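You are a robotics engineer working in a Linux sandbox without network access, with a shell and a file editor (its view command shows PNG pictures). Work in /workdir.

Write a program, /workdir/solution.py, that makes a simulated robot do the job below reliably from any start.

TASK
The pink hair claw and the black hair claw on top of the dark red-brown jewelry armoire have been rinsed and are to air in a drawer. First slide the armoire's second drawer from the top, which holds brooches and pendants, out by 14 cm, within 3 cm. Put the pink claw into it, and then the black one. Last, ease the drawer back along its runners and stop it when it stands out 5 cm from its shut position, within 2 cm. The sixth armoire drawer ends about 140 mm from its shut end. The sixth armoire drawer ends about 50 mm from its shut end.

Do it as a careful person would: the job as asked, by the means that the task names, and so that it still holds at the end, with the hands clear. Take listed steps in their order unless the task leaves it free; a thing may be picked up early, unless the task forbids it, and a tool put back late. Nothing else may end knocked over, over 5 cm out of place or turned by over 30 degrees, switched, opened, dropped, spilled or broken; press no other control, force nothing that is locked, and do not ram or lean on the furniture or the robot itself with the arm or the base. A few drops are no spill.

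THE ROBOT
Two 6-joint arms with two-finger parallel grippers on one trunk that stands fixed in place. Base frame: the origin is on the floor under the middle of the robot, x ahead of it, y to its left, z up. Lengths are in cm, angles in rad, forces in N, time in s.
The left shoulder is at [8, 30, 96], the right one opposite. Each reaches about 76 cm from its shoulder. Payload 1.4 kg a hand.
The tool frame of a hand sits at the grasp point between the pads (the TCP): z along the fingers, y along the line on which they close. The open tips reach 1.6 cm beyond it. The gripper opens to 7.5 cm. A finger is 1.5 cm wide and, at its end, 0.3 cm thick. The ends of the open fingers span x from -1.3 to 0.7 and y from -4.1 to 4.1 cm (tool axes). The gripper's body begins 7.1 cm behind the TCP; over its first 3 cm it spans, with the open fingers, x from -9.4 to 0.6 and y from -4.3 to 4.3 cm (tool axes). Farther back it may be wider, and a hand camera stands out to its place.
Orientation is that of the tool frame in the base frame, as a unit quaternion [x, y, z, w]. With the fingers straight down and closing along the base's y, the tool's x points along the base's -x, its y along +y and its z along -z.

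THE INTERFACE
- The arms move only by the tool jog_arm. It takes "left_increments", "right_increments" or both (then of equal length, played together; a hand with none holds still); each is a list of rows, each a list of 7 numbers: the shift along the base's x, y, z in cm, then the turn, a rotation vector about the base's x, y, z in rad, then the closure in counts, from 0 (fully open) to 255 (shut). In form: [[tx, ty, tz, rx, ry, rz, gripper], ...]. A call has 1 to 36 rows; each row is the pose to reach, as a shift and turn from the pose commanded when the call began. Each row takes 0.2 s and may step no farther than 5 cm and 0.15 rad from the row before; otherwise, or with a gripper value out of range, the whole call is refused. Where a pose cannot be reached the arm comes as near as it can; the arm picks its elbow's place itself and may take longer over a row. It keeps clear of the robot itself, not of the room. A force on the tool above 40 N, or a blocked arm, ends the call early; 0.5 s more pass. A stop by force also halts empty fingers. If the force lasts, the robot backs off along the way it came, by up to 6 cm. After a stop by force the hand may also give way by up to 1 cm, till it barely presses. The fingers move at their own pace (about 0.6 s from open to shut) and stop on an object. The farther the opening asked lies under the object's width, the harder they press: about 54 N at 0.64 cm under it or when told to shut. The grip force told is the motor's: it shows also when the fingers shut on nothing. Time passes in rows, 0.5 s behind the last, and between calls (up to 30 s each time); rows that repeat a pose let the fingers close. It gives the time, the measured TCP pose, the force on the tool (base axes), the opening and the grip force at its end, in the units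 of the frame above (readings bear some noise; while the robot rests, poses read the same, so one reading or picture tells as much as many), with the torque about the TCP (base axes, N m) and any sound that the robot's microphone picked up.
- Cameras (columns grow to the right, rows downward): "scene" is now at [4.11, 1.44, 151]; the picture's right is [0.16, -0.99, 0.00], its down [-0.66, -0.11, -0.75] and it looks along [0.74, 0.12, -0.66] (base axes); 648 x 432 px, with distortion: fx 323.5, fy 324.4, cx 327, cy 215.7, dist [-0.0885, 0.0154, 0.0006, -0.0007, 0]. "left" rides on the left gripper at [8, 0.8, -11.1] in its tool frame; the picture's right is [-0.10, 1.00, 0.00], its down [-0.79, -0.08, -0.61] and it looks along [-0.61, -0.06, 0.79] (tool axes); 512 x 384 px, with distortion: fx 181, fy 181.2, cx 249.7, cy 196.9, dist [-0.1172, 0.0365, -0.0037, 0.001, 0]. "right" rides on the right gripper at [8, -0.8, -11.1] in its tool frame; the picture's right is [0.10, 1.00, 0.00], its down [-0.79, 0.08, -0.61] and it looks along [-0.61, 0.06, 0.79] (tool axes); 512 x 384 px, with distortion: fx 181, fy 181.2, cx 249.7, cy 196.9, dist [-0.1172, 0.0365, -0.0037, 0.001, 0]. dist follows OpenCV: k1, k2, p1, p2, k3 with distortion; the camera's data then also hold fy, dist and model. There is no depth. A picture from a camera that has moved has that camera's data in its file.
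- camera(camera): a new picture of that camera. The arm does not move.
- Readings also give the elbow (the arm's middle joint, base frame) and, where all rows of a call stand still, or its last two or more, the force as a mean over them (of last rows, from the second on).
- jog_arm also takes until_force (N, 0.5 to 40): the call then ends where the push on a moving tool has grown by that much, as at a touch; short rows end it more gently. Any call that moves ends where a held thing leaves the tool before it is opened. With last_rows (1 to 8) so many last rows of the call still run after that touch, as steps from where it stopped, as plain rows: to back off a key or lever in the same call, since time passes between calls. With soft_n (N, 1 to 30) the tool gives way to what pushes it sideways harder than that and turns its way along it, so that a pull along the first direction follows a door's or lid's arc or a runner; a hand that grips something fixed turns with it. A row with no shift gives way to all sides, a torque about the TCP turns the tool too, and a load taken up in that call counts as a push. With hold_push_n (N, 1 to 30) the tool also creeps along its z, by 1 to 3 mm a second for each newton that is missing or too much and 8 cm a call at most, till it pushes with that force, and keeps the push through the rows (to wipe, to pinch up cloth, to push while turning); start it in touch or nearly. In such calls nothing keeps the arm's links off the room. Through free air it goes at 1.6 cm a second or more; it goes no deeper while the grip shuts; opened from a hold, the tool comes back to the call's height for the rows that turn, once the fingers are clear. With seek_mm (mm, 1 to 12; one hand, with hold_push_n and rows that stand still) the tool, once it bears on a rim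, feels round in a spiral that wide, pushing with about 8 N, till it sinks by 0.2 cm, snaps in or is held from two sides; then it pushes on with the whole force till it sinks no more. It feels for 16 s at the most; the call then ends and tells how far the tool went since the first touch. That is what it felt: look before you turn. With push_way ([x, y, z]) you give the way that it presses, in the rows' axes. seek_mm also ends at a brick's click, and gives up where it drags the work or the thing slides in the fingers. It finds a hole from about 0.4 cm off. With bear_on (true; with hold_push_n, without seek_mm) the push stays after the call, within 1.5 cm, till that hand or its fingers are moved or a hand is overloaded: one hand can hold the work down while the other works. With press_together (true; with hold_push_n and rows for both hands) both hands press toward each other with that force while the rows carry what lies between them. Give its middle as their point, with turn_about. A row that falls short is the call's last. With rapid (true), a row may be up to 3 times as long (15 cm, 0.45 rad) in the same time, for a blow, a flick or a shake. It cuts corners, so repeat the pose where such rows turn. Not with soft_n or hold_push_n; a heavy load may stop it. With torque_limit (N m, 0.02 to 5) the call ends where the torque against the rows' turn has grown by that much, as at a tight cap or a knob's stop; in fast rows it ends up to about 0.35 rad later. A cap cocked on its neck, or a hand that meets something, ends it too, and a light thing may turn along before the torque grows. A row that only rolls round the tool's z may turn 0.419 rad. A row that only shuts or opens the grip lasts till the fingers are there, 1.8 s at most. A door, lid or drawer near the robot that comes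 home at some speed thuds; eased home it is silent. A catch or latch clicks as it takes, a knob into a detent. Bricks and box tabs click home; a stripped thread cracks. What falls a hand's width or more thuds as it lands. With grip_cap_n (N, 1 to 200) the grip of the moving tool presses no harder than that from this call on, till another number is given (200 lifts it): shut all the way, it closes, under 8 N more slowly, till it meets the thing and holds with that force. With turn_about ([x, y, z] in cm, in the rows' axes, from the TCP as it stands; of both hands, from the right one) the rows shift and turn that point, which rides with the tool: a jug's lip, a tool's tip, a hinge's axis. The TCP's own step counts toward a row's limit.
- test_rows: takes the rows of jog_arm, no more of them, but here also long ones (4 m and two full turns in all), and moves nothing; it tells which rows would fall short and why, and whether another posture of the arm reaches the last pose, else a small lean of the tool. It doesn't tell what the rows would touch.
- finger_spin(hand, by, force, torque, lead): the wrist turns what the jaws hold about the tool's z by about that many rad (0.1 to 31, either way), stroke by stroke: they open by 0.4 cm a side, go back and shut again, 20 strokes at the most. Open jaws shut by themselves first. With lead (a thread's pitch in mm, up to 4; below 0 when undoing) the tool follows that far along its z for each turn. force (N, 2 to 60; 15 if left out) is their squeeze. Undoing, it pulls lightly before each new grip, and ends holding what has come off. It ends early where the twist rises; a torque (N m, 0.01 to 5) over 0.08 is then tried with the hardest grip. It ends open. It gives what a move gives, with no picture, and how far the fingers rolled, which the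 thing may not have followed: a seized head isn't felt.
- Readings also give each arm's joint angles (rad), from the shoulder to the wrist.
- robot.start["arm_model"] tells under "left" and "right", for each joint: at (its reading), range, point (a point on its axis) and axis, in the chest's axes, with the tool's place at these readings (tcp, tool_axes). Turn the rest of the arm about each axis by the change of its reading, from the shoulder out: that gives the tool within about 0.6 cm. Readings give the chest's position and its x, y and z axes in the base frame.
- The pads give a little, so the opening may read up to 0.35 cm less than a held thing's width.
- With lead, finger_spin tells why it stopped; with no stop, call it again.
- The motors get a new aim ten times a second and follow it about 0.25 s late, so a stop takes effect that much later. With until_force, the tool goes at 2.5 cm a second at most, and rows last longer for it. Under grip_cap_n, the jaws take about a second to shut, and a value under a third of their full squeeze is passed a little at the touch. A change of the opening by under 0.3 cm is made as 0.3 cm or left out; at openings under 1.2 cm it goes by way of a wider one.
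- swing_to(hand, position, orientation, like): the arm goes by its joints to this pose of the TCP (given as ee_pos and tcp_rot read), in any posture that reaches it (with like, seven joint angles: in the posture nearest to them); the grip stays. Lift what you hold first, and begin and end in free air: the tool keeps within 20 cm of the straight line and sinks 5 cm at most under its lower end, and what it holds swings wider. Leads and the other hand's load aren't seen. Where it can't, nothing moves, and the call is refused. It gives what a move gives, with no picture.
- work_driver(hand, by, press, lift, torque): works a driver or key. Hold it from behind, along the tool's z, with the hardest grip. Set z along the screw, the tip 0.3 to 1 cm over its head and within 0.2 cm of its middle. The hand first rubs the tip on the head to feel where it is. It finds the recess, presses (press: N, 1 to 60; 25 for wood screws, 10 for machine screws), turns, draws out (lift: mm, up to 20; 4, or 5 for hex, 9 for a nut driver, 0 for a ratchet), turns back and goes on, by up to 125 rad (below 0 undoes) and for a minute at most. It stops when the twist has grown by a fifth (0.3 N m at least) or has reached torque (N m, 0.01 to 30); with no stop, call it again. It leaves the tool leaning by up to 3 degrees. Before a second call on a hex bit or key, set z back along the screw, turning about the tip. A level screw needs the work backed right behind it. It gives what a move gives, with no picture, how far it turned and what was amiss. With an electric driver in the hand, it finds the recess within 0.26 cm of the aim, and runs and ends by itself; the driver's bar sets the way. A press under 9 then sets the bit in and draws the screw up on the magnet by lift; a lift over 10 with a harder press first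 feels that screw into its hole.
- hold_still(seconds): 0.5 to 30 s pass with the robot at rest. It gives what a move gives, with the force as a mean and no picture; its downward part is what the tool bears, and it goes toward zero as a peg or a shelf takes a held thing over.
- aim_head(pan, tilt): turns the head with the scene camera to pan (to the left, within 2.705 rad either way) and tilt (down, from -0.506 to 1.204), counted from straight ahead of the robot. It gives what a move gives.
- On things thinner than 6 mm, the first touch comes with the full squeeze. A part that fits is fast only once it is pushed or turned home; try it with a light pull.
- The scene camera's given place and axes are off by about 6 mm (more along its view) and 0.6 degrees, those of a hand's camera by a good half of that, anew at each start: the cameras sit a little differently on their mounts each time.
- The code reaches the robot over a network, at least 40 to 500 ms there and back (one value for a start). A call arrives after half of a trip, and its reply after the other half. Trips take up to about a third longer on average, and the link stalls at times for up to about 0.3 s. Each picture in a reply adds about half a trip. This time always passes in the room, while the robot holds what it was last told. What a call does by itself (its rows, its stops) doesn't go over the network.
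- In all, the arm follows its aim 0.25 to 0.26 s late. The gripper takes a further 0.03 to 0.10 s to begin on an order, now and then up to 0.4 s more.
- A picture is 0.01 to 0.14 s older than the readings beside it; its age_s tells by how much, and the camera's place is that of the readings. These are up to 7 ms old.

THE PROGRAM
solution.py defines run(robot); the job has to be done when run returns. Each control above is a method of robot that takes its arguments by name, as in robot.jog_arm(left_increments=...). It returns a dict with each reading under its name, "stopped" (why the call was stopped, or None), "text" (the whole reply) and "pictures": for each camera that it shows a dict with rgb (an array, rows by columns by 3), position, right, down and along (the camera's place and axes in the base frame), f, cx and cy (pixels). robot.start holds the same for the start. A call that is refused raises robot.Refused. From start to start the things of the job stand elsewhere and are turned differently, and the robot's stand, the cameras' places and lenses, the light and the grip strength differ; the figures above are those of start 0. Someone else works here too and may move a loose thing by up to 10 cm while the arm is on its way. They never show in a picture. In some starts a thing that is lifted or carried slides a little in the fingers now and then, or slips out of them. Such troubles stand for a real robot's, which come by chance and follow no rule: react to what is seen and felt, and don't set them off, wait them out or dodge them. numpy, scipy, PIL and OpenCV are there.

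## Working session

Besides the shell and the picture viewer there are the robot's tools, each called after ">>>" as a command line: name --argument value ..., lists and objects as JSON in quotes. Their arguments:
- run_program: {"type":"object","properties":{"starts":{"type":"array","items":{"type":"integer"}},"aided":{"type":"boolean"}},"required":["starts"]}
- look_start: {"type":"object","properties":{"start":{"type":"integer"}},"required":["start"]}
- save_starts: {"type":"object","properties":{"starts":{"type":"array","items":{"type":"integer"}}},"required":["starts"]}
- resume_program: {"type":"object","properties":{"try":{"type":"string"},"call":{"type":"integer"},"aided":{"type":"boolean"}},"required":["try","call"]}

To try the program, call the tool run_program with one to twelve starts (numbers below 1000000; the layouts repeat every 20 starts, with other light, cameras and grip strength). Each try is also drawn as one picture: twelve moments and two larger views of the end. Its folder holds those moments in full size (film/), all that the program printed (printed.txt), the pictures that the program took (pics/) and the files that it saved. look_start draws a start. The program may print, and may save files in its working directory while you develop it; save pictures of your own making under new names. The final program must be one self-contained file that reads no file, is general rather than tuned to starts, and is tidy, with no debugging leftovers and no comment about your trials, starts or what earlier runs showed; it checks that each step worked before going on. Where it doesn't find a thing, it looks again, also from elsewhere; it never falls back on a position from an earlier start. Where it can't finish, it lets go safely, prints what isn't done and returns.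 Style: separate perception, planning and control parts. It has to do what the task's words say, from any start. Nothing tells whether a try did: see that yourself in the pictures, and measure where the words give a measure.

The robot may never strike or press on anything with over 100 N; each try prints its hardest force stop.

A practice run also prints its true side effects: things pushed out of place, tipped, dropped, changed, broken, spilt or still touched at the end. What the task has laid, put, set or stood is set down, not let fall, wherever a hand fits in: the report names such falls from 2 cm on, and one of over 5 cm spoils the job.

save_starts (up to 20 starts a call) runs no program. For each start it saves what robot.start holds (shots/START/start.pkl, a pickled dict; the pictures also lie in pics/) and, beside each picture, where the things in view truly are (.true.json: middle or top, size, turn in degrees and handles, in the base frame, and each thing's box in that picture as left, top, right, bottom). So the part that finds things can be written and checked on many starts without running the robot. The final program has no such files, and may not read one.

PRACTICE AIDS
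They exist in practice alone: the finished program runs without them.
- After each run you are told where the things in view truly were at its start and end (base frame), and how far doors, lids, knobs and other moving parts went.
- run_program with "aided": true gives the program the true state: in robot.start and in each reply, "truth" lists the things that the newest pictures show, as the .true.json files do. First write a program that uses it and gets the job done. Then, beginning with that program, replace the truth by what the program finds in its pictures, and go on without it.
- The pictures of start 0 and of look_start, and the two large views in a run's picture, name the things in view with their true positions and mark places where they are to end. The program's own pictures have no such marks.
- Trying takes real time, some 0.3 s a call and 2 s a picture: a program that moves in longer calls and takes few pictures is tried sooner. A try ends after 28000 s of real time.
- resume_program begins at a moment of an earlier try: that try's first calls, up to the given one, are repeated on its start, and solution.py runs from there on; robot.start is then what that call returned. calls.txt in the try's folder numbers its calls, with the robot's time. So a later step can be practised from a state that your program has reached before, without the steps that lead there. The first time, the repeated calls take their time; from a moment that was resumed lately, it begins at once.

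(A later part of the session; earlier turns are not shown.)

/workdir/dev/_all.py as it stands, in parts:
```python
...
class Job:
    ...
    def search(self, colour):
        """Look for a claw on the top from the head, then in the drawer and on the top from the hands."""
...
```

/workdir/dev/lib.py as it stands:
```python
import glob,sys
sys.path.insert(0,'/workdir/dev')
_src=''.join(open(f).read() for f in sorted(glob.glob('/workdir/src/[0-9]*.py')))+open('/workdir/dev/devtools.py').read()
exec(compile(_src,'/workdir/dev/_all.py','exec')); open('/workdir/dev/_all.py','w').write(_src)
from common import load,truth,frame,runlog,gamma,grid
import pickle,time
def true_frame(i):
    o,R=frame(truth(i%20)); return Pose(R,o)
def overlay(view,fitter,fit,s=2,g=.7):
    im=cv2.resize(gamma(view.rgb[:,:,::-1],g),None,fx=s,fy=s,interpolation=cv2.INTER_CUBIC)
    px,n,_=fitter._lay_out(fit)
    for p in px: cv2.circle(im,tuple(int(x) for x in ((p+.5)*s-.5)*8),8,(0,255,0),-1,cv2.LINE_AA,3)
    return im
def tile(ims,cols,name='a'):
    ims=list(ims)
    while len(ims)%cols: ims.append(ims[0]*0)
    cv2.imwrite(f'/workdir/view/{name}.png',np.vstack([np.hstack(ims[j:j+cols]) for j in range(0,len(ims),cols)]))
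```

```bash
cd /workdir; cat src/70_job.py; cat build.py
```

```text
# ------------------------------------------------------------------- the job

WORKING_OPENING, AIRING_OPENING = 15.4, 5.0
COLOURS = ("pink", "black")
CLAW_SQUEEZE, KNOB_SQUEEZE = 20, 200
ATTEMPTS = 8


class Job:
    def __init__(self, robot):
        self.robot = robot
        self.locator = Locator(robot.start)
        self.hands = {side: Hand(robot, side, self.locator) for side in SIDES}
        self.world = World()
        self.wood = None
        self.stowed = []

    @property
    def arms(self):
        return [hand.arm for hand in self.hands.values()]

    # Looking

    def scene_view(self, picture=None):
        picture = picture or self.robot.camera(camera="scene")["pictures"]["scene"]
        tools = {side: read_tool(hand.readings, side) for side, hand in self.hands.items()}
        return self.locator.scene_view(picture, tools)

    def face_armoire(self, aside=0.0):
        sight = self.locator.base().inverse().carry([(-3, 0, 97)])[0] - self.robot.start["pictures"]["scene"]["position"]
        self.robot.aim_head(pan=heading_of(sight) + aside, tilt=float(np.arcsin(-unit(sight)[2])))

    def find_armoire(self):
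        found = self.locator.discover(self.scene_view(self.robot.start["pictures"]["scene"]))
        for pan in (0.0, 0.5, -0.5, 1.0, -1.0):
            if not found:
                self.robot.aim_head(pan=pan, tilt=0.75)
                found = self.locator.discover(self.scene_view())
        if not found:
            raise Trouble("the armoire is not in sight")
        self.world.robot_base = self.locator.base()
        self.face_armoire()

    def look_from_head(self, doubt=0.3):
        """Park the arms, and measure the drawer's opening in a view from the head."""
        self.park()
        for aside in (0.2, -0.2, 0.0):
            view = self.scene_view()
            opening = self.locator.fit_scene_view(view, self.world.opening, doubt)
            if opening is not None:
                self.world.opening = opening
                return view
            self.face_armoire(aside)
        raise Trouble("the armoire is lost from sight")

    def look_from_hand(self, hand, doubt=None, held=None):
        """Correct the hand's place by its camera; given a doubt, measure the drawer's opening too."""
        picture = self.robot.camera(camera=hand.side)["pictures"][hand.side]
        view = self.locator.hand_view(picture, hand.side, hand.gap, held)
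        opening = self.locator.fit_hand_view(view, hand.side, self.world.opening, doubt or 0.2)
        if doubt and opening is not None:
            self.world.opening = opening
        return view

    def views_from(self, plan_viewpoint):
        """Views from each hand in turn that can get to its viewpoint, the handiest first."""
        plans = {hand: plan_viewpoint(hand.arm, self.locator.mounts[side], self.world)
                 for side, hand in self.hands.items()}
        for hand in sorted(plans, key=lambda hand: plans[hand].cost + 0.2 * hand.miss(plans[hand].pose)):
            note("look", describe(plans[hand]))  # dev
            if plans[hand].feasible:
                self.travel_to(hand, plans[hand].pose)
                yield self.look_from_hand(hand)

    def note_claws(self, finder, colours):
        self.world.claws.update({colour: claw for colour in colours if (claw := finder.find(colour))})

    def survey_top(self, view):
        finder = TopFinder(view, self.wood)
        self.wood = finder.wood
        self.note_claws(finder, [colour for colour in COLOURS if colour not in self.stowed])

    def survey_trinkets(self):
        for view in self.views_from(plan_tray_look):
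            keep("tray", view, None, opening=self.world.opening)  # dev
            self.world.trinkets = KDTree(TrayFinder(view, self.world.opening).trinkets() - (self.world.opening, 0))
            return

    def find_in_tray(self, colour):
        for view in self.views_from(plan_tray_look):
            keep("tray", view, None, opening=self.world.opening)  # dev
            self.note_claws(TrayFinder(view, self.world.opening), [*self.stowed, colour])
            if colour in self.world.claws:
                return True
        return False

    def search(self, colour):
        """Look for a claw on the top from the head, then in the drawer and on the top from the hands."""
        self.world = self.world.without(colour)
        self.survey_top(self.look_from_head())
        if colour in self.world.claws or self.find_in_tray(colour):
            return
        for view in self.views_from(plan_top_look):
            self.survey_top(view)
            if colour in self.world.claws:
                return
        raise Trouble(f"the {colour} claw is not to be seen")

    # Moving

    def travel(self, hand, end, held=None):
        """Move an arm to the joint angles `end`.  The move ends early if what it holds slips out."""
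        for _ in range(3):
            body = Body.of(hand.arm, hand.gap, held)
            path, room = plan_route(body, hand.joints, end, self.world, held is not None)
            note("route", hand.side, "room", room, body.room(path[[0, -1]], self.world.boxes()))  # dev
            if room < -0.7:
                break
            if hand.follow(path, 1.4 if held else 3.5) or (held and not hand.holds):
                return
            if np.abs(hand.joints - end).max() < 0.08:
                return
        raise Trouble("there is no free way for the arm")

    def travel_to(self, hand, goal, held=None):
        for other in self.hands.values():
            if other is not hand:
                self.park([other])
        self.travel(hand, hand.arm.inverse(goal)[0], held)

    def park(self, hands=None):
        for hand in hands or self.hands.values():
            if np.abs(hand.joints - PARKED).max() > 0.15:
                self.travel(hand, PARKED)

    # The drawer

    def slide_drawer(self, goal):
        self.world.claws = {colour: claw for colour, claw in self.world.claws.items() if not claw.in_tray}
        for _ in range(4):
            plan = min((plan_knob_grip(arm, self.world, goal) for arm in self.arms), key=lambda plan: plan.cost)
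            note("knob", describe(plan))  # dev
            if not plan.feasible:
                raise Trouble("the knob is out of reach")
            hand = self.hands[plan.arm.side]
            self.slide_by_knob(hand, plan, goal)
            self.look_from_head(doubt=1.0)
            if abs(self.world.opening - goal) < 0.9:
                return
        raise Trouble("the drawer doesn't come to rest where it should")

    def slide_by_knob(self, hand, plan, goal):
        planned_at = self.world.opening
        hand.open_to(plan.gap)
        self.travel_to(hand, plan.along(1.0))
        self.look_from_hand(hand, doubt=0.3)
        hand.go_straight(plan.along(0.5), 1.5)
        self.look_from_hand(hand, doubt=0.3)
        plan.pose = plan.pose.shifted((self.world.opening - planned_at) * OUT)
        for share in (0.3, 0.0):
            if hand.feel_to(plan.along(share)):
                hand.settle(plan.along(share), 0.3)
        hand.shut(KNOB_SQUEEZE)
        self.draw(hand, goal)
        hand.open_to(plan.gap)
        hand.go_by(KNOB_RETREAT * plan.way, 1.0)

    def draw(self, hand, goal):
        """Slide the drawer while the hand holds its knob, and then take the strain off the arm."""
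        stretch = 0.0
        for _ in range(4):
            rest = goal - self.world.opening
            if abs(rest) < 0.3 or abs(hand.gap - KNOB_WIDTH) > 0.5:
                break
            before = hand.pose.p[0]
            smooth = hand.go_by(rest * OUT, 0.8)
            gone = hand.pose.p[0] - before
            stretch = stretch + rest - gone if smooth else 0.0
            self.world.opening += gone
            if abs(rest) > 3:
                self.look_from_hand(hand, doubt=0.5)
        hand.go_by(-0.8 * np.clip(stretch, -3, 3) * OUT, 0.8)

    # The claws

    def stow(self, colour):
        """Set a claw down in the drawer.  One that has fallen into it is taken up and set down anew."""
        self.search(colour)
        failed = []
        for _ in range(ATTEMPTS):
            plan = plan_transfer(self.arms, self.world, colour, failed)
            if not plan:
                break
            spot = self.world.claws[colour].spot
            if self.move_claw(self.hands[plan.take.arm.side], plan, sure=bool(failed)) and self.find_in_tray(colour):
                self.stowed.append(colour)
                return
            self.search(colour)
            failed = [*failed, plan] if np.linalg.norm(self.world.claws[colour].spot - spot) < 1.5 else []
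        if not self.world.claws[colour].in_tray:
            raise Trouble(f"the {colour} claw can't be picked up")
        print(f"The {colour} claw lies in the drawer, but it fell there and could not be set down anew.")
        self.stowed.append(colour)

    def move_claw(self, hand, plan, sure):
        """One attempt at taking a claw and setting it down.  Tells whether that worked."""
        if not self.approach(hand, plan, sure):
            return False
        if self.close_in(hand, plan):
            hand.shut(CLAW_SQUEEZE)
        claw = self.world.claws.pop(plan.colour)
        if hand.holds and hand.gap > plan.grip.width - 1.7:
            held = squared_up(hand.pose.inverse() @ claw.pose, plan.grip)
            put = plan_set_down(hand.arm, self.world, held, max(hand.gap, plan.grip.width), hand.pose.R, plan.put)
            note("put", describe(put))  # dev
            if put.feasible and hand.go_by(LIFT * UP, 0.8) and hand.holds:
                return self.put(hand, put, held)
        if hand.holds:
            hand.feel_to(plan.take.pose)
        self.release(hand, plan.take)
        return False

    def spot_claw(self, hand, colour, reach):
        """Correct a claw's place by the hand's camera.  Tells False if the view says that it has gone."""
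        view, claw = self.look_from_hand(hand), self.world.claws[colour]
        finder = TrayFinder(view, self.world.opening) if claw.in_tray else TopFinder(view, self.wood)
        seen = finder.refine(colour, claw, reach)
        note("refined", seen.spot - claw.spot, np.degrees(seen.yaw - claw.yaw), seen.match, seen.shown)  # dev
        keep("claw", view, None, claw=seen, colour=colour)  # dev
        if seen.shown < 0.45:
            return True
        if seen.match < 0.12 or np.linalg.norm(seen.spot - claw.spot) > 1.8 or abs(seen.yaw - claw.yaw) > 0.45:
            return False
        self.world.claws[colour] = seen
        return True

    def approach(self, hand, plan, sure):
        """Bring the hand over a claw, and plan the stroke to it anew from what the hand sees.
        Tells False if it proves to be out of reach or, unless its place is sure, to have gone."""
        height = self.world.claws[plan.colour].spot[2]
        hand.open_to(plan.take.gap)
        self.travel_to(hand, plan.take.along(1.0).shifted(2 * UP))
        if not self.spot_claw(hand, plan.colour, 3.0) and not sure:
            return False
        claw = self.world.claws[plan.colour]
        self.world.claws[plan.colour] = replace(claw, spot=np.r_[claw.spot[:2], height])
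        plan.take = plan_claw_grip(hand.arm, self.world, plan.colour, plan.grip, plan.take)
        note("take", describe(plan.take))  # dev
        if plan.take.feasible:
            self.travel_to(hand, plan.take.along(1.0))
        return plan.take.feasible

    def close_in(self, hand, plan):
        """Bring the open fingers round a claw; the stroke follows what is seen.  Tells whether they got there."""
        take = plan.take
        tool_on_claw = self.world.claws[plan.colour].pose.inverse() @ take.pose
        for share in (0.45, 0.0):
            self.spot_claw(hand, plan.colour, 1.0)
            take.pose = self.world.claws[plan.colour].pose @ tool_on_claw
            if hand.feel_to(take.along(share)):
                hand.settle(take.along(share), 0.3)
            if hand.miss(take.along(share)) > 1.0:
                return False
        self.look_from_hand(hand)  # dev
        return True

    def put(self, hand, put, held):
        """Carry the held claw into the drawer and set it down.  Tells whether that worked."""
        for _ in range(3):
            self.travel_to(hand, put.along(1.0), held)
            inject(hand)  # dev
            if not hand.holds:
                hand.open_to(put.gap)
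                return False
            for share in (0.5, 0.0):
                if hand.holds:
                    self.look_from_hand(hand, held=held)
                    if hand.feel_to(put.along(share)):
                        hand.settle(put.along(share), 0.35)
            kept = hand.holds
            if not kept or hand.pose.p[2] < put.pose.p[2] + 1.3:
                self.release(hand, put)
                return kept
            hand.go_straight(put.along(1.0), 1.0)
        raise Trouble("something blocks the way into the drawer")

    @staticmethod
    def release(hand, stroke):
        """Open the fingers and draw the hand back along a stroke."""
        hand.open_to(stroke.gap)
        out = unit(stroke.way)
        hand.go_by(out * max(0.0, dot(stroke.along(1.0).p - hand.pose.p, out)), 1.0)

    # The whole

    def let_go(self):
        """Lower what the hands hold until it rests, let go of it and draw the arms back."""
        for hand in self.hands.values():
            if hand.holds:
                floor = TOP_Z if hand.pose.p[0] < FRONT_MIDDLE else TRAY_Z
                hand.go_by(min(0.0, floor + 2.2 - hand.pose.p[2]) * UP, 0.6, until_force=8)
                hand.open_to(min(FULL_GAP, hand.gap + 1.5))
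                hand.go_by(-6 * hand.pose.R[:, 2], 1.0, until_force=15)
        if self.world.robot_base:
            self.park()

    def open_drawer(self):
        self.find_armoire()
        self.survey_top(self.look_from_head())
        self.slide_drawer(WORKING_OPENING)
        self.survey_trinkets()

    def steps(self):
        return [("slide the drawer out", self.open_drawer),
                *((f"put the {colour} claw into the drawer", partial(self.stow, colour)) for colour in COLOURS),
                ("ease the drawer back", partial(self.slide_drawer, AIRING_OPENING))]


def squared_up(held, grip):
    """A claw's pose in the tool's frame once the pads have squared it up and centred it."""
    axis = held.R[:, grip.axis]
    R = turn(np.cross(axis, ALONG) * np.sign(axis[1])) @ held.R
    middle = held.carry(grip.contacts).mean(0) * [1, 0, 1]
    return Pose(R, middle - R @ grip.contacts.mean(0))


def run(robot):
    robot = Recorder(robot)  # dev
    job = Job(robot)
    steps = job.steps()
    try:
        while steps:
            steps[0][1]()
            steps.pop(0)
    except (Trouble, robot.Refused) as trouble:
        print(f"Stopped, as {trouble}. Not done: {'; '.join(name for name, _ in steps)}.")
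        with suppress(Trouble, robot.Refused):
            job.let_go()
    finally:  # dev
        robot.save()  # dev
import glob,sys
src=''.join(open(f).read() for f in sorted(glob.glob('/workdir/src/[0-9]*.py')))
if 'final' in sys.argv:
    src=''.join(l for l in src.splitlines(True) if not l.rstrip().endswith('# dev'))
else: src+=open('/workdir/dev/devtools.py').read()+''.join(a+'\n' for a in sys.argv[1:] if '=' in a)
compile(src,'s','exec'); open('/workdir/solution.py','w').write(src); print(len(src.splitlines()),'lines')
```

>>> run_program --starts '[35,36,37,38,39,30,33]' --aided true

```text
start 35: the program ran to its end; ended at 238 s after 91 calls; force stops 0; side effects: none; picture: runs/020_start35/film.png
truly, at the start (base frame, cm): sixth armoire drawer middle [67.2, -33.9, 86.4], slid to 0.0 (shut 0.0, open 20.0); hair claw middle [63.5, -30.3, 105.2], turned 139.0 degrees; hair claw middle [62.1, -41.2, 105.2], turned -3.0 degrees; scrunchie middle [52.4, 27.5, 73.6]; witch hazel bottle cap middle [65.6, 30.2, 82.2], turned -105.0 degrees; round hairbrush middle [65.7, 23.6, 79.2], turned -135.0 degrees; witch hazel bottle middle [65.6, 30.2, 77.5], turned -105.0 degrees; face wash tube middle [65.4, 16.2, 81.7], turned -105.0 degrees; shower caddy middle [70.2, 21.9, 80.7], turned -93.0 degrees; micellar water bottle cap middle [75.6, 29.2, 83.6], turned -105.0 degrees; blue lotion bottle pump middle [75.0, 22.1, 86.8], slid to -0.0 (shut 0.0, open 1.2); black hair claw jaw middle [62.0, -42.9, 104.4], turned to -0.0 degrees (shut 0.0, open 45.0); micellar water bottle middle [75.6, 29.2, 78.3], turned -105.0 degrees; pink hair claw jaw middle [64.6, -29.1, 104.4], turned to -0.0 degrees (shut 0.0, open 45.0); lotion bottle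 middle [75.0, 21.7, 78.3], turned -93.0 degrees; top armoire drawer middle [68.0, -34.5, 93.9], slid to 0.0 (shut 0.0, open 20.0)
truly, at the end (base frame, cm): sixth armoire drawer middle [63.3, -30.5, 86.4], slid to 5.09 (shut 0.0, open 20.0); hair claw middle [65.8, -26.9, 86.2], turned 135.0 degrees; hair claw middle [57.7, -31.2, 86.2], turned -23.0 degrees; scrunchie middle [26.2, -77.4, 104.1]
truly, parts that move: sixth armoire drawer slides from 0 (shut) to 200 (open) mm: 0 at the start, 0 to 155.7 on the way, 50.9 at the end; blue lotion bottle pump slides from 0 (shut) to 12 (open) mm: -0 at the start, -0 to -0 on the way, -0 at the end; black hair claw jaw turns from 0 (shut) to 45 (open) degrees: -0 at the start, -0 to -0 on the way, -0 at the end; pink hair claw jaw turns from 0 (shut) to 45 (open) degrees: -0 at the start, -0 to -0 on the way, -0 at the end; top armoire drawer slides from 0 (shut) to 200 (open) mm: 0 at the start, 0 to 0 on the way, 0 at the end; fifth armoire drawer slides from 0 (shut) to 200 (open) mm: 0 at the start, 0 to 0 on the way, 0 at the end; fourth armoire drawer slides from 0 (shut) to 200 (open) mm: 0 at the start, 0 to 0 on the way, 0 at the end; armoire lid turns from 0 (shut) to 88 (open) degrees: -0 at the start, -0 to -0 on the way, -0 at the end
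calls 91 wall 422

start 36: the program ran to its end; ended at 256 s after 92 calls; force stops 0; side effects: none; picture: runs/020_start36/film.png
truly, at the start (base frame, cm): sixth armoire drawer middle [66.4, 18.5, 86.4], slid to 0.0 (shut 0.0, open 20.0); hair claw middle [63.2, 36.3, 105.2], turned -22.0 degrees; hair claw middle [57.3, 18.2, 105.2], turned 59.0 degrees; face wash tube middle [29.8, 52.7, 81.7], turned -60.0 degrees; deodorant stick cap middle [64.2, -42.9, 82.1], turned -98.0 degrees; green bubble bath bottle flip top middle [37.3, 58.1, 83.0], turned to -0.0 degrees (shut 0.0, open 150.0); round hairbrush middle [24.8, 58.1, 79.2], turned -90.0 degrees; deodorant stick middle [64.2, -42.9, 74.7], turned -98.0 degrees; bubble bath bottle middle [37.4, 58.2, 77.5], turned -48.0 degrees; shower caddy middle [29.1, 60.2, 80.7], turned -48.0 degrees; body mist bottle cap middle [64.0, -50.8, 79.9], turned -90.0 degrees; scrunchie middle [68.3, -41.2, 104.1]; black hair claw jaw middle [58.7, 17.4, 104.4], turned to -0.0 degrees (shut 0.0, open 45.0); glass dish middle [68.0, -33.3, 68.7], turned -90.0 degrees; lotion bottle middle [32.7, 63.4, 78.3], turned -48.0 degrees; body mist bottle middle [64.0, -50.8, 73.0], turned -90.0 degrees
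truly, at the end (base frame, cm): sixth armoire drawer middle [61.3, 18.2, 86.4], slid to 5.11 (shut 0.0, open 20.0); hair claw middle [60.2, 24.0, 86.2], turned 2.0 degrees; hair claw middle [60.4, 13.6, 86.2], turned 105.0 degrees; relief valve lever middle [48.2, 64.2, 98.5], turned to -0.0 degrees (shut 0.0, open 50.0); blue lotion bottle pump middle [32.4, 63.7, 86.8], slid to -0.0 (shut 0.0, open 1.2); face wash tube middle [29.8, 52.7, 81.7], turned -60.0 degrees; round hairbrush middle [24.8, 58.1, 79.2], turned -90.0 degrees; green bubble bath bottle flip top middle [37.3, 58.1, 83.0], turned to -0.0 degrees (shut 0.0, open 150.0); witch hazel bottle cap middle [20.0, 62.8, 82.2], turned -60.0 degrees
truly, parts that move: sixth armoire drawer slides from 0 (shut) to 200 (open) mm: 0 at the start, 0 to 155.1 on the way, 51.1 at the end; green bubble bath bottle flip top turns from 0 (shut) to 150 (open) degrees: -0 at the start, -0 to -0 on the way, -0 at the end; black hair claw jaw turns from 0 (shut) to 45 (open) degrees: -0 at the start, -0 to -0 on the way, -0 at the end; relief valve lever turns from 0 (shut) to 50 (open) degrees: -0 at the start, -0 to -0 on the way, -0 at the end; pink hair claw jaw turns from 0 (shut) to 45 (open) degrees: -0 at the start, -0 to -0 on the way, -0 at the end; blue lotion bottle pump slides from 0 (shut) to 12 (open) mm: -0 at the start, -0 to -0 on the way, -0 at the end; top armoire drawer slides from 0 (shut) to 200 (open) mm: 0 at the start, 0 to 0 on the way, 0 at the end; fifth armoire drawer slides from 0 (shut) to 200 (open) mm: 0 at the start, 0 to 0 on the way, 0 at the end
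calls 92 wall 450

start 37: the program ran to its end; ended at 239 s after 94 calls; force stops 0; side effects: none; picture: runs/020_start37/film.png
truly, at the start (base frame, cm): sixth armoire drawer middle [70.7, -23.3, 86.4], slid to 0.0 (shut 0.0, open 20.0); hair claw middle [72.4, -10.7, 105.2], turned -74.0 degrees; hair claw middle [61.5, -33.5, 105.2], turned -110.0 degrees; scrunchie middle [56.0, 38.1, 73.6]; face wash tube middle [68.9, 26.8, 81.7], turned -105.0 degrees; round hairbrush middle [69.2, 34.2, 79.2], turned -135.0 degrees; witch hazel bottle cap middle [69.2, 40.8, 82.2], turned -105.0 degrees; witch hazel bottle middle [69.2, 40.8, 77.5], turned -105.0 degrees; black hair claw jaw middle [59.9, -32.9, 104.4], turned to -0.0 degrees (shut 0.0, open 45.0); shower caddy middle [73.7, 32.6, 80.7], turned -93.0 degrees; glass dish middle [35.1, -61.0, 68.7], turned -135.0 degrees; deodorant stick middle [25.7, -65.1, 74.7], turned -143.0 degrees; blue lotion bottle pump middle [78.6, 32.7, 86.8], slid to -0.0 (shut 0.0, open 1.2); green bubble bath bottle flip top middle [78.1, 25.3, 83.0], turned to -0.0 degrees (shut 0.0, open 150.0); bubble bath bottle middle [78.2, 25.3, 77.5], turned -93.0 degrees; lotion bottle middle [78.5, 32.3, 78.3], turned -93.0 degrees
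truly, at the end (base frame, cm): sixth armoire drawer middle [66.9, -20.0, 86.4], slid to 5.01 (shut 0.0, open 20.0); hair claw middle [64.5, -23.3, 86.2], turned -130.0 degrees; hair claw middle [70.6, -17.8, 86.2], turned -154.0 degrees; scrunchie middle [29.7, -66.8, 104.1]; scrunchie middle [23.1, -75.9, 103.6]; back scrubber middle [38.9, -79.2, 114.5], turned -125.0 degrees; deodorant stick cap middle [25.7, -65.1, 82.1], turned -143.0 degrees
truly, parts that move: sixth armoire drawer slides from 0 (shut) to 200 (open) mm: 0 at the start, 0 to 154.3 on the way, 50.1 at the end; black hair claw jaw turns from 0 (shut) to 45 (open) degrees: -0 at the start, -0 to -0 on the way, -0 at the end; blue lotion bottle pump slides from 0 (shut) to 12 (open) mm: -0 at the start, -0 to -0 on the way, -0 at the end; green bubble bath bottle flip top turns from 0 (shut) to 150 (open) degrees: -0 at the start, -0 to -0 on the way, -0 at the end; top armoire drawer slides from 0 (shut) to 200 (open) mm: 0 at the start, 0 to 0 on the way, 0 at the end; fifth armoire drawer slides from 0 (shut) to 200 (open) mm: 0 at the start, 0 to 0 on the way, 0 at the end; armoire side door turns from 0 (shut) to 95 (open) degrees: 0 at the start, 0 to 0 on the way, 0 at the end; pink hair claw jaw turns from 0 (shut) to 45 (open) degrees: -0 at the start, -0 to -0 on the way, -0 at the end
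calls 94 wall 416

start 38: the program ran to its end; ended at 235 s after 91 calls; force stops 0; side effects: none; picture: runs/020_start38/film.png
truly, at the start (base frame, cm): sixth armoire drawer middle [66.4, 28.5, 86.4], slid to 0.0 (shut 0.0, open 20.0); hair claw middle [61.8, 37.9, 105.2], turned -81.0 degrees; hair claw middle [67.1, 18.8, 105.2], turned 4.0 degrees; deodorant stick cap middle [64.2, -32.9, 82.1], turned -98.0 degrees; body mist bottle cap middle [64.0, -40.8, 79.9], turned -90.0 degrees; deodorant stick middle [64.2, -32.9, 74.7], turned -98.0 degrees; antacid bottle cap middle [65.0, -46.4, 82.1], turned -100.0 degrees; body mist bottle middle [64.0, -40.8, 73.0], turned -90.0 degrees; antacid bottle middle [65.0, -46.4, 74.4], turned -100.0 degrees; face wash tube middle [29.8, 62.7, 81.7], turned -60.0 degrees; pink hair claw jaw middle [60.2, 37.7, 104.4], turned to -0.0 degrees (shut 0.0, open 45.0); toner bottle cap middle [65.5, -53.5, 84.0], turned -90.0 degrees; glass dish middle [68.0, -23.3, 68.7], turned -90.0 degrees; foot soak box middle [73.0, -39.3, 75.9], turned -96.0 degrees; top armoire drawer middle [67.5, 28.6, 93.9], slid to 0.0 (shut 0.0, open 20.0); fifth armoire drawer middle [66.4, 28.5, 77.0], slid to 0.0 (shut 0.0, open 20.0)
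truly, at the end (base frame, cm): sixth armoire drawer middle [61.4, 28.2, 86.4], slid to 5.03 (shut 0.0, open 20.0); hair claw middle [59.1, 33.8, 86.2], turned 5.0 degrees; face wash tube middle [29.8, 62.7, 81.7], turned -60.0 degrees
truly, parts that move: sixth armoire drawer slides from 0 (shut) to 200 (open) mm: 0 at the start, 0 to 157.1 on the way, 50.3 at the end; pink hair claw jaw turns from 0 (shut) to 45 (open) degrees: -0 at the start, -0 to -0 on the way, -0 at the end; top armoire drawer slides from 0 (shut) to 200 (open) mm: 0 at the start, 0 to 0 on the way, 0 at the end; fifth armoire drawer slides from 0 (shut) to 200 (open) mm: 0 at the start, 0 to 0 on the way, 0 at the end; black hair claw jaw turns from 0 (shut) to 45 (open) degrees: -0 at the start, -0 to -0 on the way, -0 at the end; armoire lid turns from 0 (shut) to 88 (open) degrees: -0 at the start, -0 to -0 on the way, -0 at the end; fourth armoire drawer slides from 0 (shut) to 200 (open) mm: 0 at the start, 0 to 0 on the way, 0 at the end; third armoire drawer slides from 0 (shut) to 200 (open) mm: 0 at the start, 0 to 0 on the way, 0 at the end
calls 91 wall 412

start 39: the program ran to its end; ended at 269 s after 89 calls; force stops 0; side effects: none; picture: runs/020_start39/film.png
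truly, at the start (base frame, cm): sixth armoire drawer middle [67.2, -5.6, 86.4], slid to 0.0 (shut 0.0, open 20.0); hair claw middle [57.7, 0.2, 105.2], turned -136.0 degrees; hair claw middle [51.1, -18.8, 105.2], turned 156.0 degrees; black hair claw jaw middle [51.8, -17.3, 104.4], turned to -0.0 degrees (shut 0.0, open 45.0); witch hazel bottle middle [41.0, -50.9, 76.2], turned -128.0 degrees; deodorant stick cap middle [22.1, -47.5, 82.1], turned -143.0 degrees; glass dish middle [31.6, -43.3, 68.7], turned -135.0 degrees; scrunchie middle [26.2, -49.2, 104.1]; deodorant stick middle [22.1, -47.5, 74.7], turned -143.0 degrees; face wash tube middle [65.4, 44.5, 81.7], turned -105.0 degrees; conditioner bottle middle [36.8, -58.0, 76.4], turned -131.0 degrees; scrunchie middle [52.4, 55.8, 73.6]; armoire side door middle [60.2, -26.2, 62.3], turned to 0.0 degrees (shut 0.0, open 95.0); body mist bottle cap middle [16.4, -52.9, 79.9], turned -135.0 degrees; foot soak box middle [23.8, -58.2, 75.9], turned -141.0 degrees; round hairbrush middle [65.7, 51.9, 79.2], turned -135.0 degrees
truly, at the end (base frame, cm): sixth armoire drawer middle [63.4, -2.3, 86.4], slid to 5.01 (shut 0.0, open 20.0); scrunchie middle [26.2, -49.2, 104.1]; scrunchie middle [19.6, -58.2, 103.6]; back scrubber middle [35.4, -61.5, 114.5], turned -125.0 degrees; toothpaste tube middle [29.7, -65.8, 110.2], turned -135.0 degrees; polish remover bottle cap middle [25.1, -70.4, 117.5], turned -135.0 degrees; woven basket middle [29.0, -69.3, 111.6], turned -135.0 degrees; polish remover bottle middle [25.1, -70.4, 110.5], turned -135.0 degrees; body mist bottle cap middle [31.3, -71.6, 117.1], turned -135.0 degrees; body mist bottle middle [31.3, -71.6, 109.8], turned -135.0 degrees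; mousse can cap middle [20.5, -75.0, 118.0], turned -135.0 degrees; mousse can middle [20.5, -75.0, 110.8], turned -135.0 degrees; deodorant stick cap middle [22.1, -47.5, 82.1], turned -143.0 degrees; micellar water bottle middle [26.3, -76.5, 110.0], turned -135.0 degrees; body mist bottle cap middle [16.4, -52.9, 79.9], turned -135.0 degrees; antacid bottle cap middle [13.1, -57.6, 82.1], turned -145.0 degrees
truly, parts that move: sixth armoire drawer slides from 0 (shut) to 200 (open) mm: 0 at the start, 0 to 154 on the way, 50.1 at the end; black hair claw jaw turns from 0 (shut) to 45 (open) degrees: -0 at the start, -0 to -0 on the way, -0 at the end; armoire side door turns from 0 (shut) to 95 (open) degrees: 0 at the start, 0 to 0 on the way, 0 at the end; top armoire drawer slides from 0 (shut) to 200 (open) mm: 0 at the start, 0 to 0 on the way, 0 at the end; pink hair claw jaw turns from 0 (shut) to 45 (open) degrees: -0 at the start, -0 to -0 on the way, -0 at the end; fifth armoire drawer slides from 0 (shut) to 200 (open) mm: 0 at the start, 0 to 0 on the way, 0 at the end; fourth armoire drawer slides from 0 (shut) to 200 (open) mm: 0 at the start, 0 to 0 on the way, 0 at the end; armoire lid turns from 0 (shut) to 88 (open) degrees: -0 at the start, -0 to -0 on the way, -0 at the end
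calls 89 wall 466

start 30: the program ran to its end; ended at 257 s after 90 calls; force stops 0; side effects: none; picture: runs/020_start30/film.png
truly, at the start (base frame, cm): sixth armoire drawer middle [66.4, 28.5, 86.4], slid to 0.0 (shut 0.0, open 20.0); hair claw middle [56.4, 47.2, 105.2], turned 4.0 degrees; hair claw middle [63.7, 13.2, 105.2], turned -17.0 degrees; deodorant stick cap middle [64.2, -32.9, 82.1], turned -98.0 degrees; body mist bottle cap middle [64.0, -40.8, 79.9], turned -90.0 degrees; deodorant stick middle [64.2, -32.9, 74.7], turned -98.0 degrees; body mist bottle middle [64.0, -40.8, 73.0], turned -90.0 degrees; scrunchie middle [68.3, -31.2, 104.1]; antacid bottle middle [65.0, -46.4, 74.4], turned -100.0 degrees; face wash tube middle [29.8, 62.7, 81.7], turned -60.0 degrees; pink hair claw jaw middle [56.6, 45.5, 104.4], turned to -0.0 degrees (shut 0.0, open 45.0); toner bottle cap middle [65.5, -53.5, 84.0], turned -90.0 degrees; glass dish middle [68.0, -23.3, 68.7], turned -90.0 degrees; foot soak box middle [73.0, -39.3, 75.9], turned -96.0 degrees; top armoire drawer middle [67.5, 28.6, 93.9], slid to 0.0 (shut 0.0, open 20.0); toner bottle middle [65.5, -53.5, 75.7], turned -90.0 degrees
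truly, at the end (base frame, cm): sixth armoire drawer middle [61.1, 28.2, 86.4], slid to 5.33 (shut 0.0, open 20.0); hair claw middle [58.9, 33.8, 86.2], turned 10.0 degrees; hair claw middle [61.9, 24.3, 86.2], turned 8.0 degrees; face wash tube middle [29.8, 62.7, 81.7], turned -60.0 degrees
truly, parts that move: sixth armoire drawer slides from 0 (shut) to 200 (open) mm: 0 at the start, 0 to 155.7 on the way, 53.3 at the end; pink hair claw jaw turns from 0 (shut) to 45 (open) degrees: -0 at the start, -0 to -0 on the way, -0 at the end; top armoire drawer slides from 0 (shut) to 200 (open) mm: 0 at the start, 0 to 0 on the way, 0 at the end; fifth armoire drawer slides from 0 (shut) to 200 (open) mm: 0 at the start, 0 to 0 on the way, 0 at the end; black hair claw jaw turns from 0 (shut) to 45 (open) degrees: -0 at the start, -0 to -0 on the way, -0 at the end; armoire lid turns from 0 (shut) to 88 (open) degrees: -0 at the start, -0 to -0 on the way, -0 at the end; fourth armoire drawer slides from 0 (shut) to 200 (open) mm: 0 at the start, 0 to 0 on the way, 0 at the end; third armoire drawer slides from 0 (shut) to 200 (open) mm: 0 at the start, 0 to 0 on the way, 0 at the end
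calls 90 wall 445

start 33: the program ran to its end; ended at 253 s after 93 calls; force stops 0; side effects: none; picture: runs/020_start33/film.png
truly, at the start (base frame, cm): sixth armoire drawer middle [60.1, -26.8, 86.4], slid to 0.0 (shut 0.0, open 20.0); hair claw middle [47.7, -29.6, 105.2], turned 79.0 degrees; hair claw middle [61.9, -22.0, 105.2], turned 30.0 degrees; scrunchie middle [45.4, 34.6, 73.6]; round hairbrush middle [58.6, 30.7, 79.2], turned -135.0 degrees; witch hazel bottle cap middle [58.6, 37.3, 82.2], turned -105.0 degrees; face wash tube middle [58.3, 23.3, 81.7], turned -105.0 degrees; witch hazel bottle middle [58.6, 37.3, 77.5], turned -105.0 degrees; pink hair claw jaw middle [49.4, -29.9, 104.4], turned to -0.0 degrees (shut 0.0, open 45.0); shower caddy middle [63.1, 29.0, 80.7], turned -93.0 degrees; blue lotion bottle pump middle [67.9, 29.2, 86.8], slid to -0.0 (shut 0.0, open 1.2); green bubble bath bottle flip top middle [67.5, 21.8, 83.0], turned to -0.0 degrees (shut 0.0, open 150.0); micellar water bottle cap middle [68.5, 36.2, 83.6], turned -105.0 degrees; lotion bottle middle [67.9, 28.8, 78.3], turned -93.0 degrees; bubble bath bottle middle [67.6, 21.8, 77.5], turned -93.0 degrees; micellar water bottle middle [68.5, 36.2, 78.3], turned -105.0 degrees
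truly, at the end (base frame, cm): sixth armoire drawer middle [56.2, -23.4, 86.4], slid to 5.16 (shut 0.0, open 20.0); hair claw middle [50.8, -25.1, 86.2], turned 148.0 degrees; hair claw middle [60.2, -14.3, 87.0], turned 43.0 degrees; scrunchie middle [19.1, -70.4, 104.1]; cologne bottle cap middle [61.1, -47.3, 116.6], turned -127.0 degrees; cologne bottle middle [61.1, -47.3, 110.0], turned -127.0 degrees; brooch middle [48.1, -28.3, 84.5], turned 91.0 degrees; armoire lid middle [64.3, -30.7, 102.2], turned to -0.0 degrees (shut 0.0, open 88.0); back scrubber middle [28.3, -82.7, 114.5], turned -125.0 degrees
truly, parts that move: sixth armoire drawer slides from 0 (shut) to 200 (open) mm: 0 at the start, 0 to 153.4 on the way, 51.6 at the end; pink hair claw jaw turns from 0 (shut) to 45 (open) degrees: -0 at the start, -0 to -0 on the way, -0 at the end; blue lotion bottle pump slides from 0 (shut) to 12 (open) mm: -0 at the start, -0 to -0 on the way, -0 at the end; green bubble bath bottle flip top turns from 0 (shut) to 150 (open) degrees: -0 at the start, -0 to -0 on the way, -0 at the end; top armoire drawer slides from 0 (shut) to 200 (open) mm: 0 at the start, 0 to 0 on the way, 0 at the end; fifth armoire drawer slides from 0 (shut) to 200 (open) mm: 0 at the start, 0 to 0 on the way, 0 at the end; black hair claw jaw turns from 0 (shut) to 45 (open) degrees: -0 at the start, -0 to -0 on the way, -0 at the end; fourth armoire drawer slides from 0 (shut) to 200 (open) mm: 0 at the start, 0 to 0 on the way, 0 at the end
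calls 93 wall 450
```

```bash
cd /workdir; export OMP_NUM_THREADS=1 OPENBLAS_NUM_THREADS=1; python3 dev/sum.py 020; cat runs/020_*/printed.txt | head -20; cat dev/sum.py; cat dev/devtools.py
```

```text
020_start30 knobs 2 takes 2 touch 0 refused 0 reach 0 35:grip3.2 42:rel z86.6>86.2 61:grip3.2 71:rel z87.1>86.2
020_start33 knobs 2 takes 2 touch 0 refused 0 reach 0 36:grip2.7 45:rel z86.7>86.2 62:grip3.2 73:rel z87.4>87.0
020_start35 knobs 2 takes 2 touch 0 refused 0 reach 0 38:grip3.2 49:rel z87.2>86.2 64:grip3.2 72:rel z87.5>86.2
020_start36 knobs 2 takes 2 touch 1 refused 0 reach 1 38:grip3.1 46:rel z86.9>86.2 63:grip6.0 71:rel z86.9>86.2
020_start37 knobs 2 takes 2 touch 4 refused 0 reach 0 36:grip5.9 48:rel z86.7>86.2 67:grip6.0 75:rel z87.3>86.2
020_start38 knobs 2 takes 2 touch 2 refused 0 reach 0 35:grip6.0 43:rel z86.7>86.2 63:grip3.2 71:rel z87.1>86.2
020_start39 knobs 2 takes 2 touch 0 refused 0 reach 0 37:grip6.0 45:rel z86.8>86.2 61:grip2.8 69:rel z87.5>86.2
calls 90 wall 445
calls 93 wall 450
calls 91 wall 422
calls 92 wall 450
calls 94 wall 416
calls 91 wall 412
calls 89 wall 466
import pickle,sys,glob,re,numpy as np
from lib import *
for d in sorted(glob.glob(f'/workdir/runs/{sys.argv[1]}*')):
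    N=open(d+'/notes.txt').read().splitlines(); L=pickle.load(open(d+'/log.pkl','rb')); i=int(d.split('start')[1]); T=true_frame(i).inverse()
    cnt=lambda s:sum(s in l for l in N)
    tr=lambda r:[(T.carry([t['centre']])[0]) for t in r.get('truth',[]) if t['name']=='hair claw']
    ev=[]; C=L['calls']
    for n in range(1,len(C)):
        name,kw,r=C[n]
        if name!='jog_arm': continue
        side='left' if 'left_increments' in kw else 'right'; rows=kw[side+'_increments']
        prev=next((c for c in C[n-1::-1] if c[0]=='jog_arm' and side+'_increments' in c[1]),None)
        if 'grip_cap_n' in kw and kw['grip_cap_n']<100: ev.append(f"{n+1}:grip{r[side+'_finger_gap']:.1f}")
        if prev and prev[1][side+'_increments'][-1][6]==255 and rows[-1][6]<255 and prev[2][side+'_finger_gap']>0.5:
            p=T.carry([r[side+'_ee_pos']])[0]; near=lambda r:min(tr(r),key=lambda c:np.linalg.norm(c-p),default=None)
            a,b=near(prev[2]),near(r)
            if a is not None and b is not None and np.linalg.norm(a-p)<5: ev.append(f"{n+1}:rel z{a[2]:.1f}>{b[2]:.1f}")
        if 'left the tool' in (r['stopped'] or ''): ev.append(f'{n+1}:SLIP')
        if 'heard' in r['text']: ev.append(f"{n+1}:"+re.search(r'heard: ?(\w+)',r['text']).group(1))
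    first=tr(L['start']); moved=set()
    for n,(name,kw,r) in enumerate(C):
        for c in tr(r):
            if abs(c[2]-105.2)<.05 and len(first)==2 and min(np.linalg.norm(c-f) for f in first)>1.5 and tuple(c.round(0)) not in moved: moved.add(tuple(c.round(0))); ev.append(f'{n+1}:MOVED{c[:2].round(0)}')
    print(d.split('/')[-1],'knobs',cnt('] knob'),'takes',cnt('] take'),'touch',cnt('changed by as much'),'refused',cnt('refused'),'reach',cnt('out of reach'),*ev)


import pickle, time, traceback
np.set_printoptions(suppress=True, linewidth=220, precision=2, legacy='1.25')
KEPT = []; CALLS = []; LINES = []
def note(*a):
    LINES.append(f"[{len(CALLS)}] " + " ".join(f"{x:.2f}" if isinstance(x, (float, np.floating)) else str(x) for x in a))
def keep(kind, view, fit, **more):
    pose = fit.pose if fit else view.pose
    if 'claw' in more: more['claw'] = vars(more['claw'])
    KEPT.append(dict(kind=kind, call=len(CALLS) - 1, pose=(pose.R, pose.p), hidden=np.packbits(view.hidden), fit=fit and dict(opening=fit.opening, cover=fit.cover, support=fit.support, count=fit.count), **more))
def describe(s):
    z = s.pose.R[:, 2]
    return f"{s.arm.side[0]} c{s.cost:.1f} r{s.room:.1f} s{s.slack:.2f} p{np.degrees(np.arccos(-z[2])):.0f} az{np.degrees(np.arctan2(z[1], z[0])):.0f} y{np.degrees(np.arcsin(s.pose.R[2, 1])):.0f} at{s.pose.p.round(1)}"
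def trace(hand, rows, options):
    r = hand.readings; s = hand.side
    odd = [l[:200] for l in r['text'].split('\n') if any(k in l.lower() for k in ('sound', 'reach', 'short', 'heard')) ]
    note("  jog", s[0], len(rows), np.array(rows[-1][:3]), "->", hand.pose.p, "F", np.array(r[s + '_force']).round(0), "gap", hand.gap, r[s + '_finger_force'], r['stopped'] or '', *odd)
class Recorder:
    def __init__(self, robot):
        self.robot = robot; self.start = robot.start; self.Refused = robot.Refused; self.t0 = time.time()
    def __getattr__(self, name):
        def call(**kw):
            r = getattr(self.robot, name)(**kw); CALLS.append((name, kw, r)); return r
        return call
    def save(self):
        pickle.dump(dict(start=self.start, calls=CALLS, kept=KEPT), open('log.pkl', 'wb'))
        open('notes.txt', 'w').write("\n".join(LINES) + "\n")
        print('calls', len(CALLS), 'wall', round(time.time() - self.t0))

DROPS = []
def inject(hand):
    if DROPS and DROPS.pop(0):
        hand.go_by(np.array([0.0, 0, -1.0]), 1.5); hand.open_to(7.5); hand.shut(20); note("INJECTED DROP")

RESUME = None
_run = run
def run(robot):
    if not RESUME: return _run(robot)
    import base64, zlib
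    first = pickle.loads(zlib.decompress(base64.b64decode(RESUME['start'])))
    robot = Recorder(robot); now = robot.start; robot.start = first
    job = Job(robot)
    try:
        job.locator.discover(job.scene_view(first['pictures']['scene'])); job.world.robot_base = job.locator.base()
        r = robot.hold_still(seconds=0.5)
        for h in job.hands.values(): h.readings = r
        job.world.opening = RESUME['opening']; job.stowed = RESUME.get('stowed', [])
        for s, g in RESUME.get('gaps', {}).items(): job.hands[s].open_to(g)
        for name, step in job.steps()[RESUME['step']:]: step()
    finally:
        robot.save()
```

View /workdir/runs/020_start39/film.png

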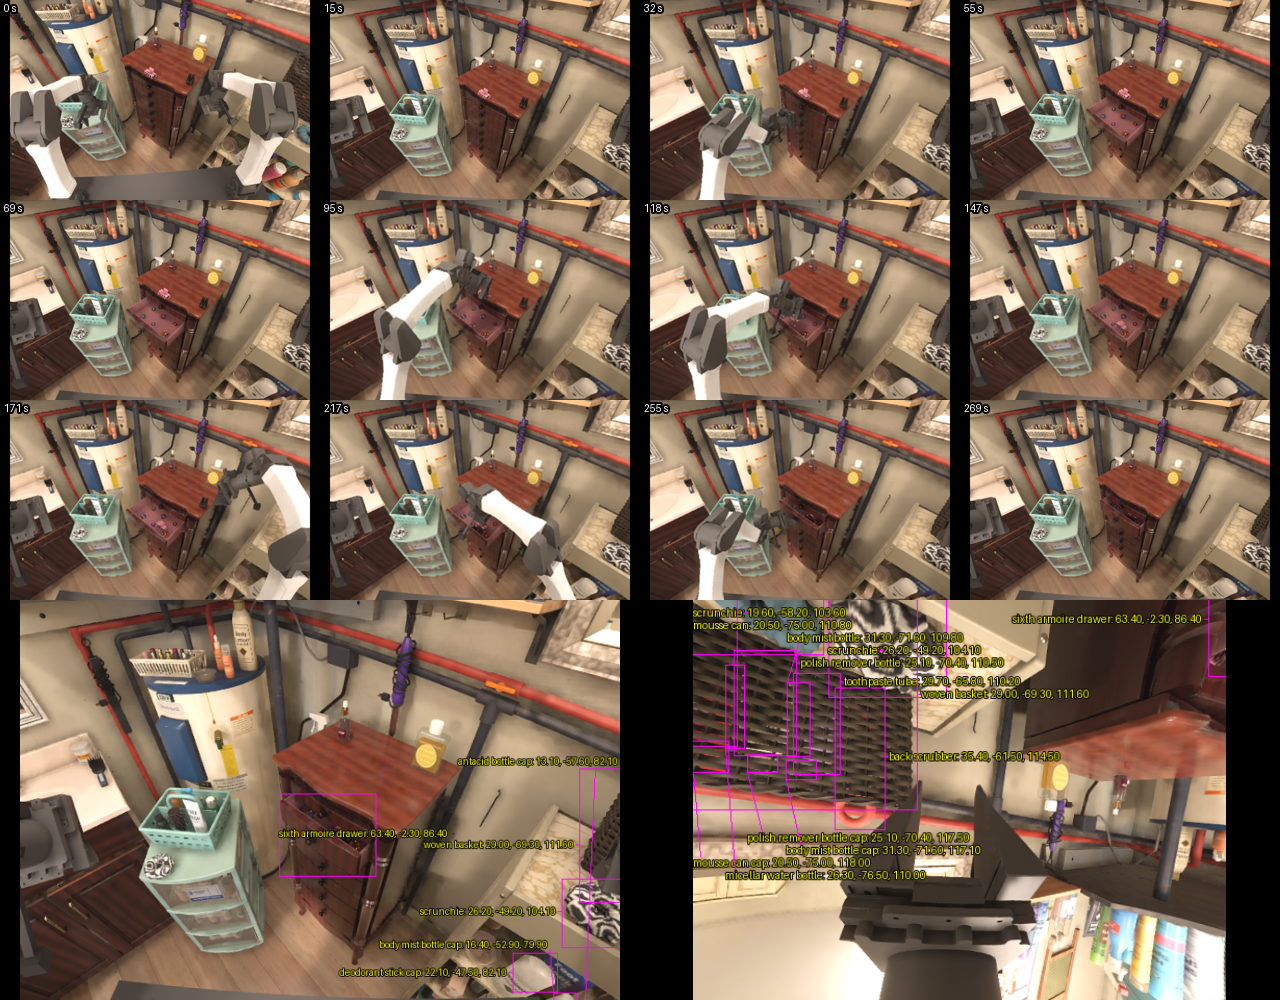

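```bash
cd /workdir; python3 - <<'E'
import glob,re,numpy as np
for d in sorted(glob.glob('runs/01[89]*')+glob.glob('runs/020*')):
    out=[]
    for l in open(d+'/notes.txt'):
        if '] refined' in l:
            m=re.search(r'refined \[(.*?)\] (\S+) (\S+) (\S+)',l); v=np.array(m.group(1).split(),float)
            n=np.linalg.norm(v); yaw,match,shown=map(float,m.groups()[1:])
            bad=shown>=.45 and (match<.12 or n>1.8 or abs(yaw)>25.8)
            out.append(f"{'!' if bad else ''}{n:.1f}/{match:.2f}/{shown:.1f}")
    print(d[5:],*out)
E
awk 'length>120{print FILENAME": "FNR": "length}' src/*.py; python3 -m pyflakes --version; python3 -m pycodestyle --version
```

```text
018_start20 0.3/0.82/1.0 0.1/0.48/1.0 0.1/0.36/1.0 0.5/0.36/0.6 0.2/0.31/0.2 !0.3/-0.61/0.7
018_start21 0.1/0.69/1.0 0.2/0.61/1.0 0.2/0.54/1.0 0.5/0.28/0.7 0.2/0.17/0.7 0.3/0.18/0.7 0.3/0.25/0.8 0.3/0.29/0.8 !0.1/0.04/0.6 0.2/0.25/0.8 0.3/0.30/0.8
018_start23 0.0/0.79/1.0 0.2/0.62/1.0 0.1/0.59/1.0 0.2/0.78/1.0 0.0/0.75/1.0 0.0/0.74/0.9
018_start24 0.3/0.89/1.0 0.3/0.80/1.0 0.1/0.70/1.0 0.4/0.81/1.0 0.0/0.76/1.0 0.1/0.75/0.9 0.1/0.80/1.0 0.1/0.78/1.0 0.0/0.75/0.9
018_start25 0.2/0.95/1.0 0.2/0.85/1.0 0.2/0.72/1.0 0.1/0.91/1.0 0.1/0.89/1.0 0.1/0.90/1.0
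018_start26 0.1/0.93/1.0 0.1/0.81/1.0 0.1/0.70/1.0 0.2/0.71/1.0 0.2/0.65/1.0 0.2/0.58/1.0
019_start27 0.8/0.79/1.0 0.1/0.83/1.0 0.2/0.67/1.0 0.2/0.52/1.0 0.1/0.47/1.0 0.1/0.55/1.0
019_start28 0.2/0.88/1.0 0.1/0.72/1.0 0.1/0.54/1.0 0.2/0.79/1.0 0.1/0.76/1.0 0.1/0.75/1.0
019_start31 0.3/0.91/1.0 0.2/0.90/1.0 0.2/0.69/1.0 0.2/0.74/0.7 0.2/0.67/0.7 0.1/0.64/0.7
019_start32 0.3/0.94/1.0 0.2/0.82/1.0 0.1/0.88/1.0 0.3/0.64/1.0 0.1/0.54/1.0 0.1/0.43/1.0
019_start34 0.7/0.61/1.0 0.0/0.31/1.0 0.1/0.16/1.0 0.1/0.83/1.0 0.1/0.69/1.0 0.1/0.77/1.0
019_start41 0.5/0.66/1.0 0.5/0.62/1.0 0.3/0.48/1.0 0.3/0.31/1.0 0.8/0.12/1.0 0.8/0.16/1.0
020_start30 0.4/0.79/1.0 0.1/0.63/1.0 0.1/0.40/1.0 0.3/0.77/1.0 0.2/0.53/1.0 0.0/0.54/1.0
020_start33 0.3/0.92/1.0 0.1/0.95/1.0 0.1/0.95/1.0 0.2/0.73/1.0 0.1/0.75/1.0 0.1/0.73/1.0
020_start35 0.5/0.64/1.0 0.3/0.35/1.0 0.2/0.26/1.0 0.1/0.74/1.0 0.0/0.73/1.0 0.1/0.79/1.0
020_start36 0.5/0.88/1.0 0.2/0.83/1.0 0.1/0.64/1.0 0.1/0.87/1.0 0.0/0.76/1.0 0.1/0.72/1.0
020_start37 0.3/0.15/1.0 0.2/0.19/1.0 0.7/0.22/1.0 0.1/0.86/1.0 0.0/0.83/1.0 0.0/0.84/1.0
020_start38 0.2/0.93/1.0 0.0/0.89/1.0 0.2/0.80/1.0 0.1/0.62/1.0 0.0/0.51/1.0 0.1/0.50/1.0
020_start39 0.2/0.87/1.0 0.0/0.78/1.0 0.1/0.49/1.0 0.4/0.85/1.0 0.1/0.77/1.0 0.1/0.75/1.0
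src/44_claws.py: 67: 137
src/46_locator.py: 104: 196
src/70_job.py: 32: 121
python3.13: No module named pyflakes
python3.13: No module named pycodestyle
```

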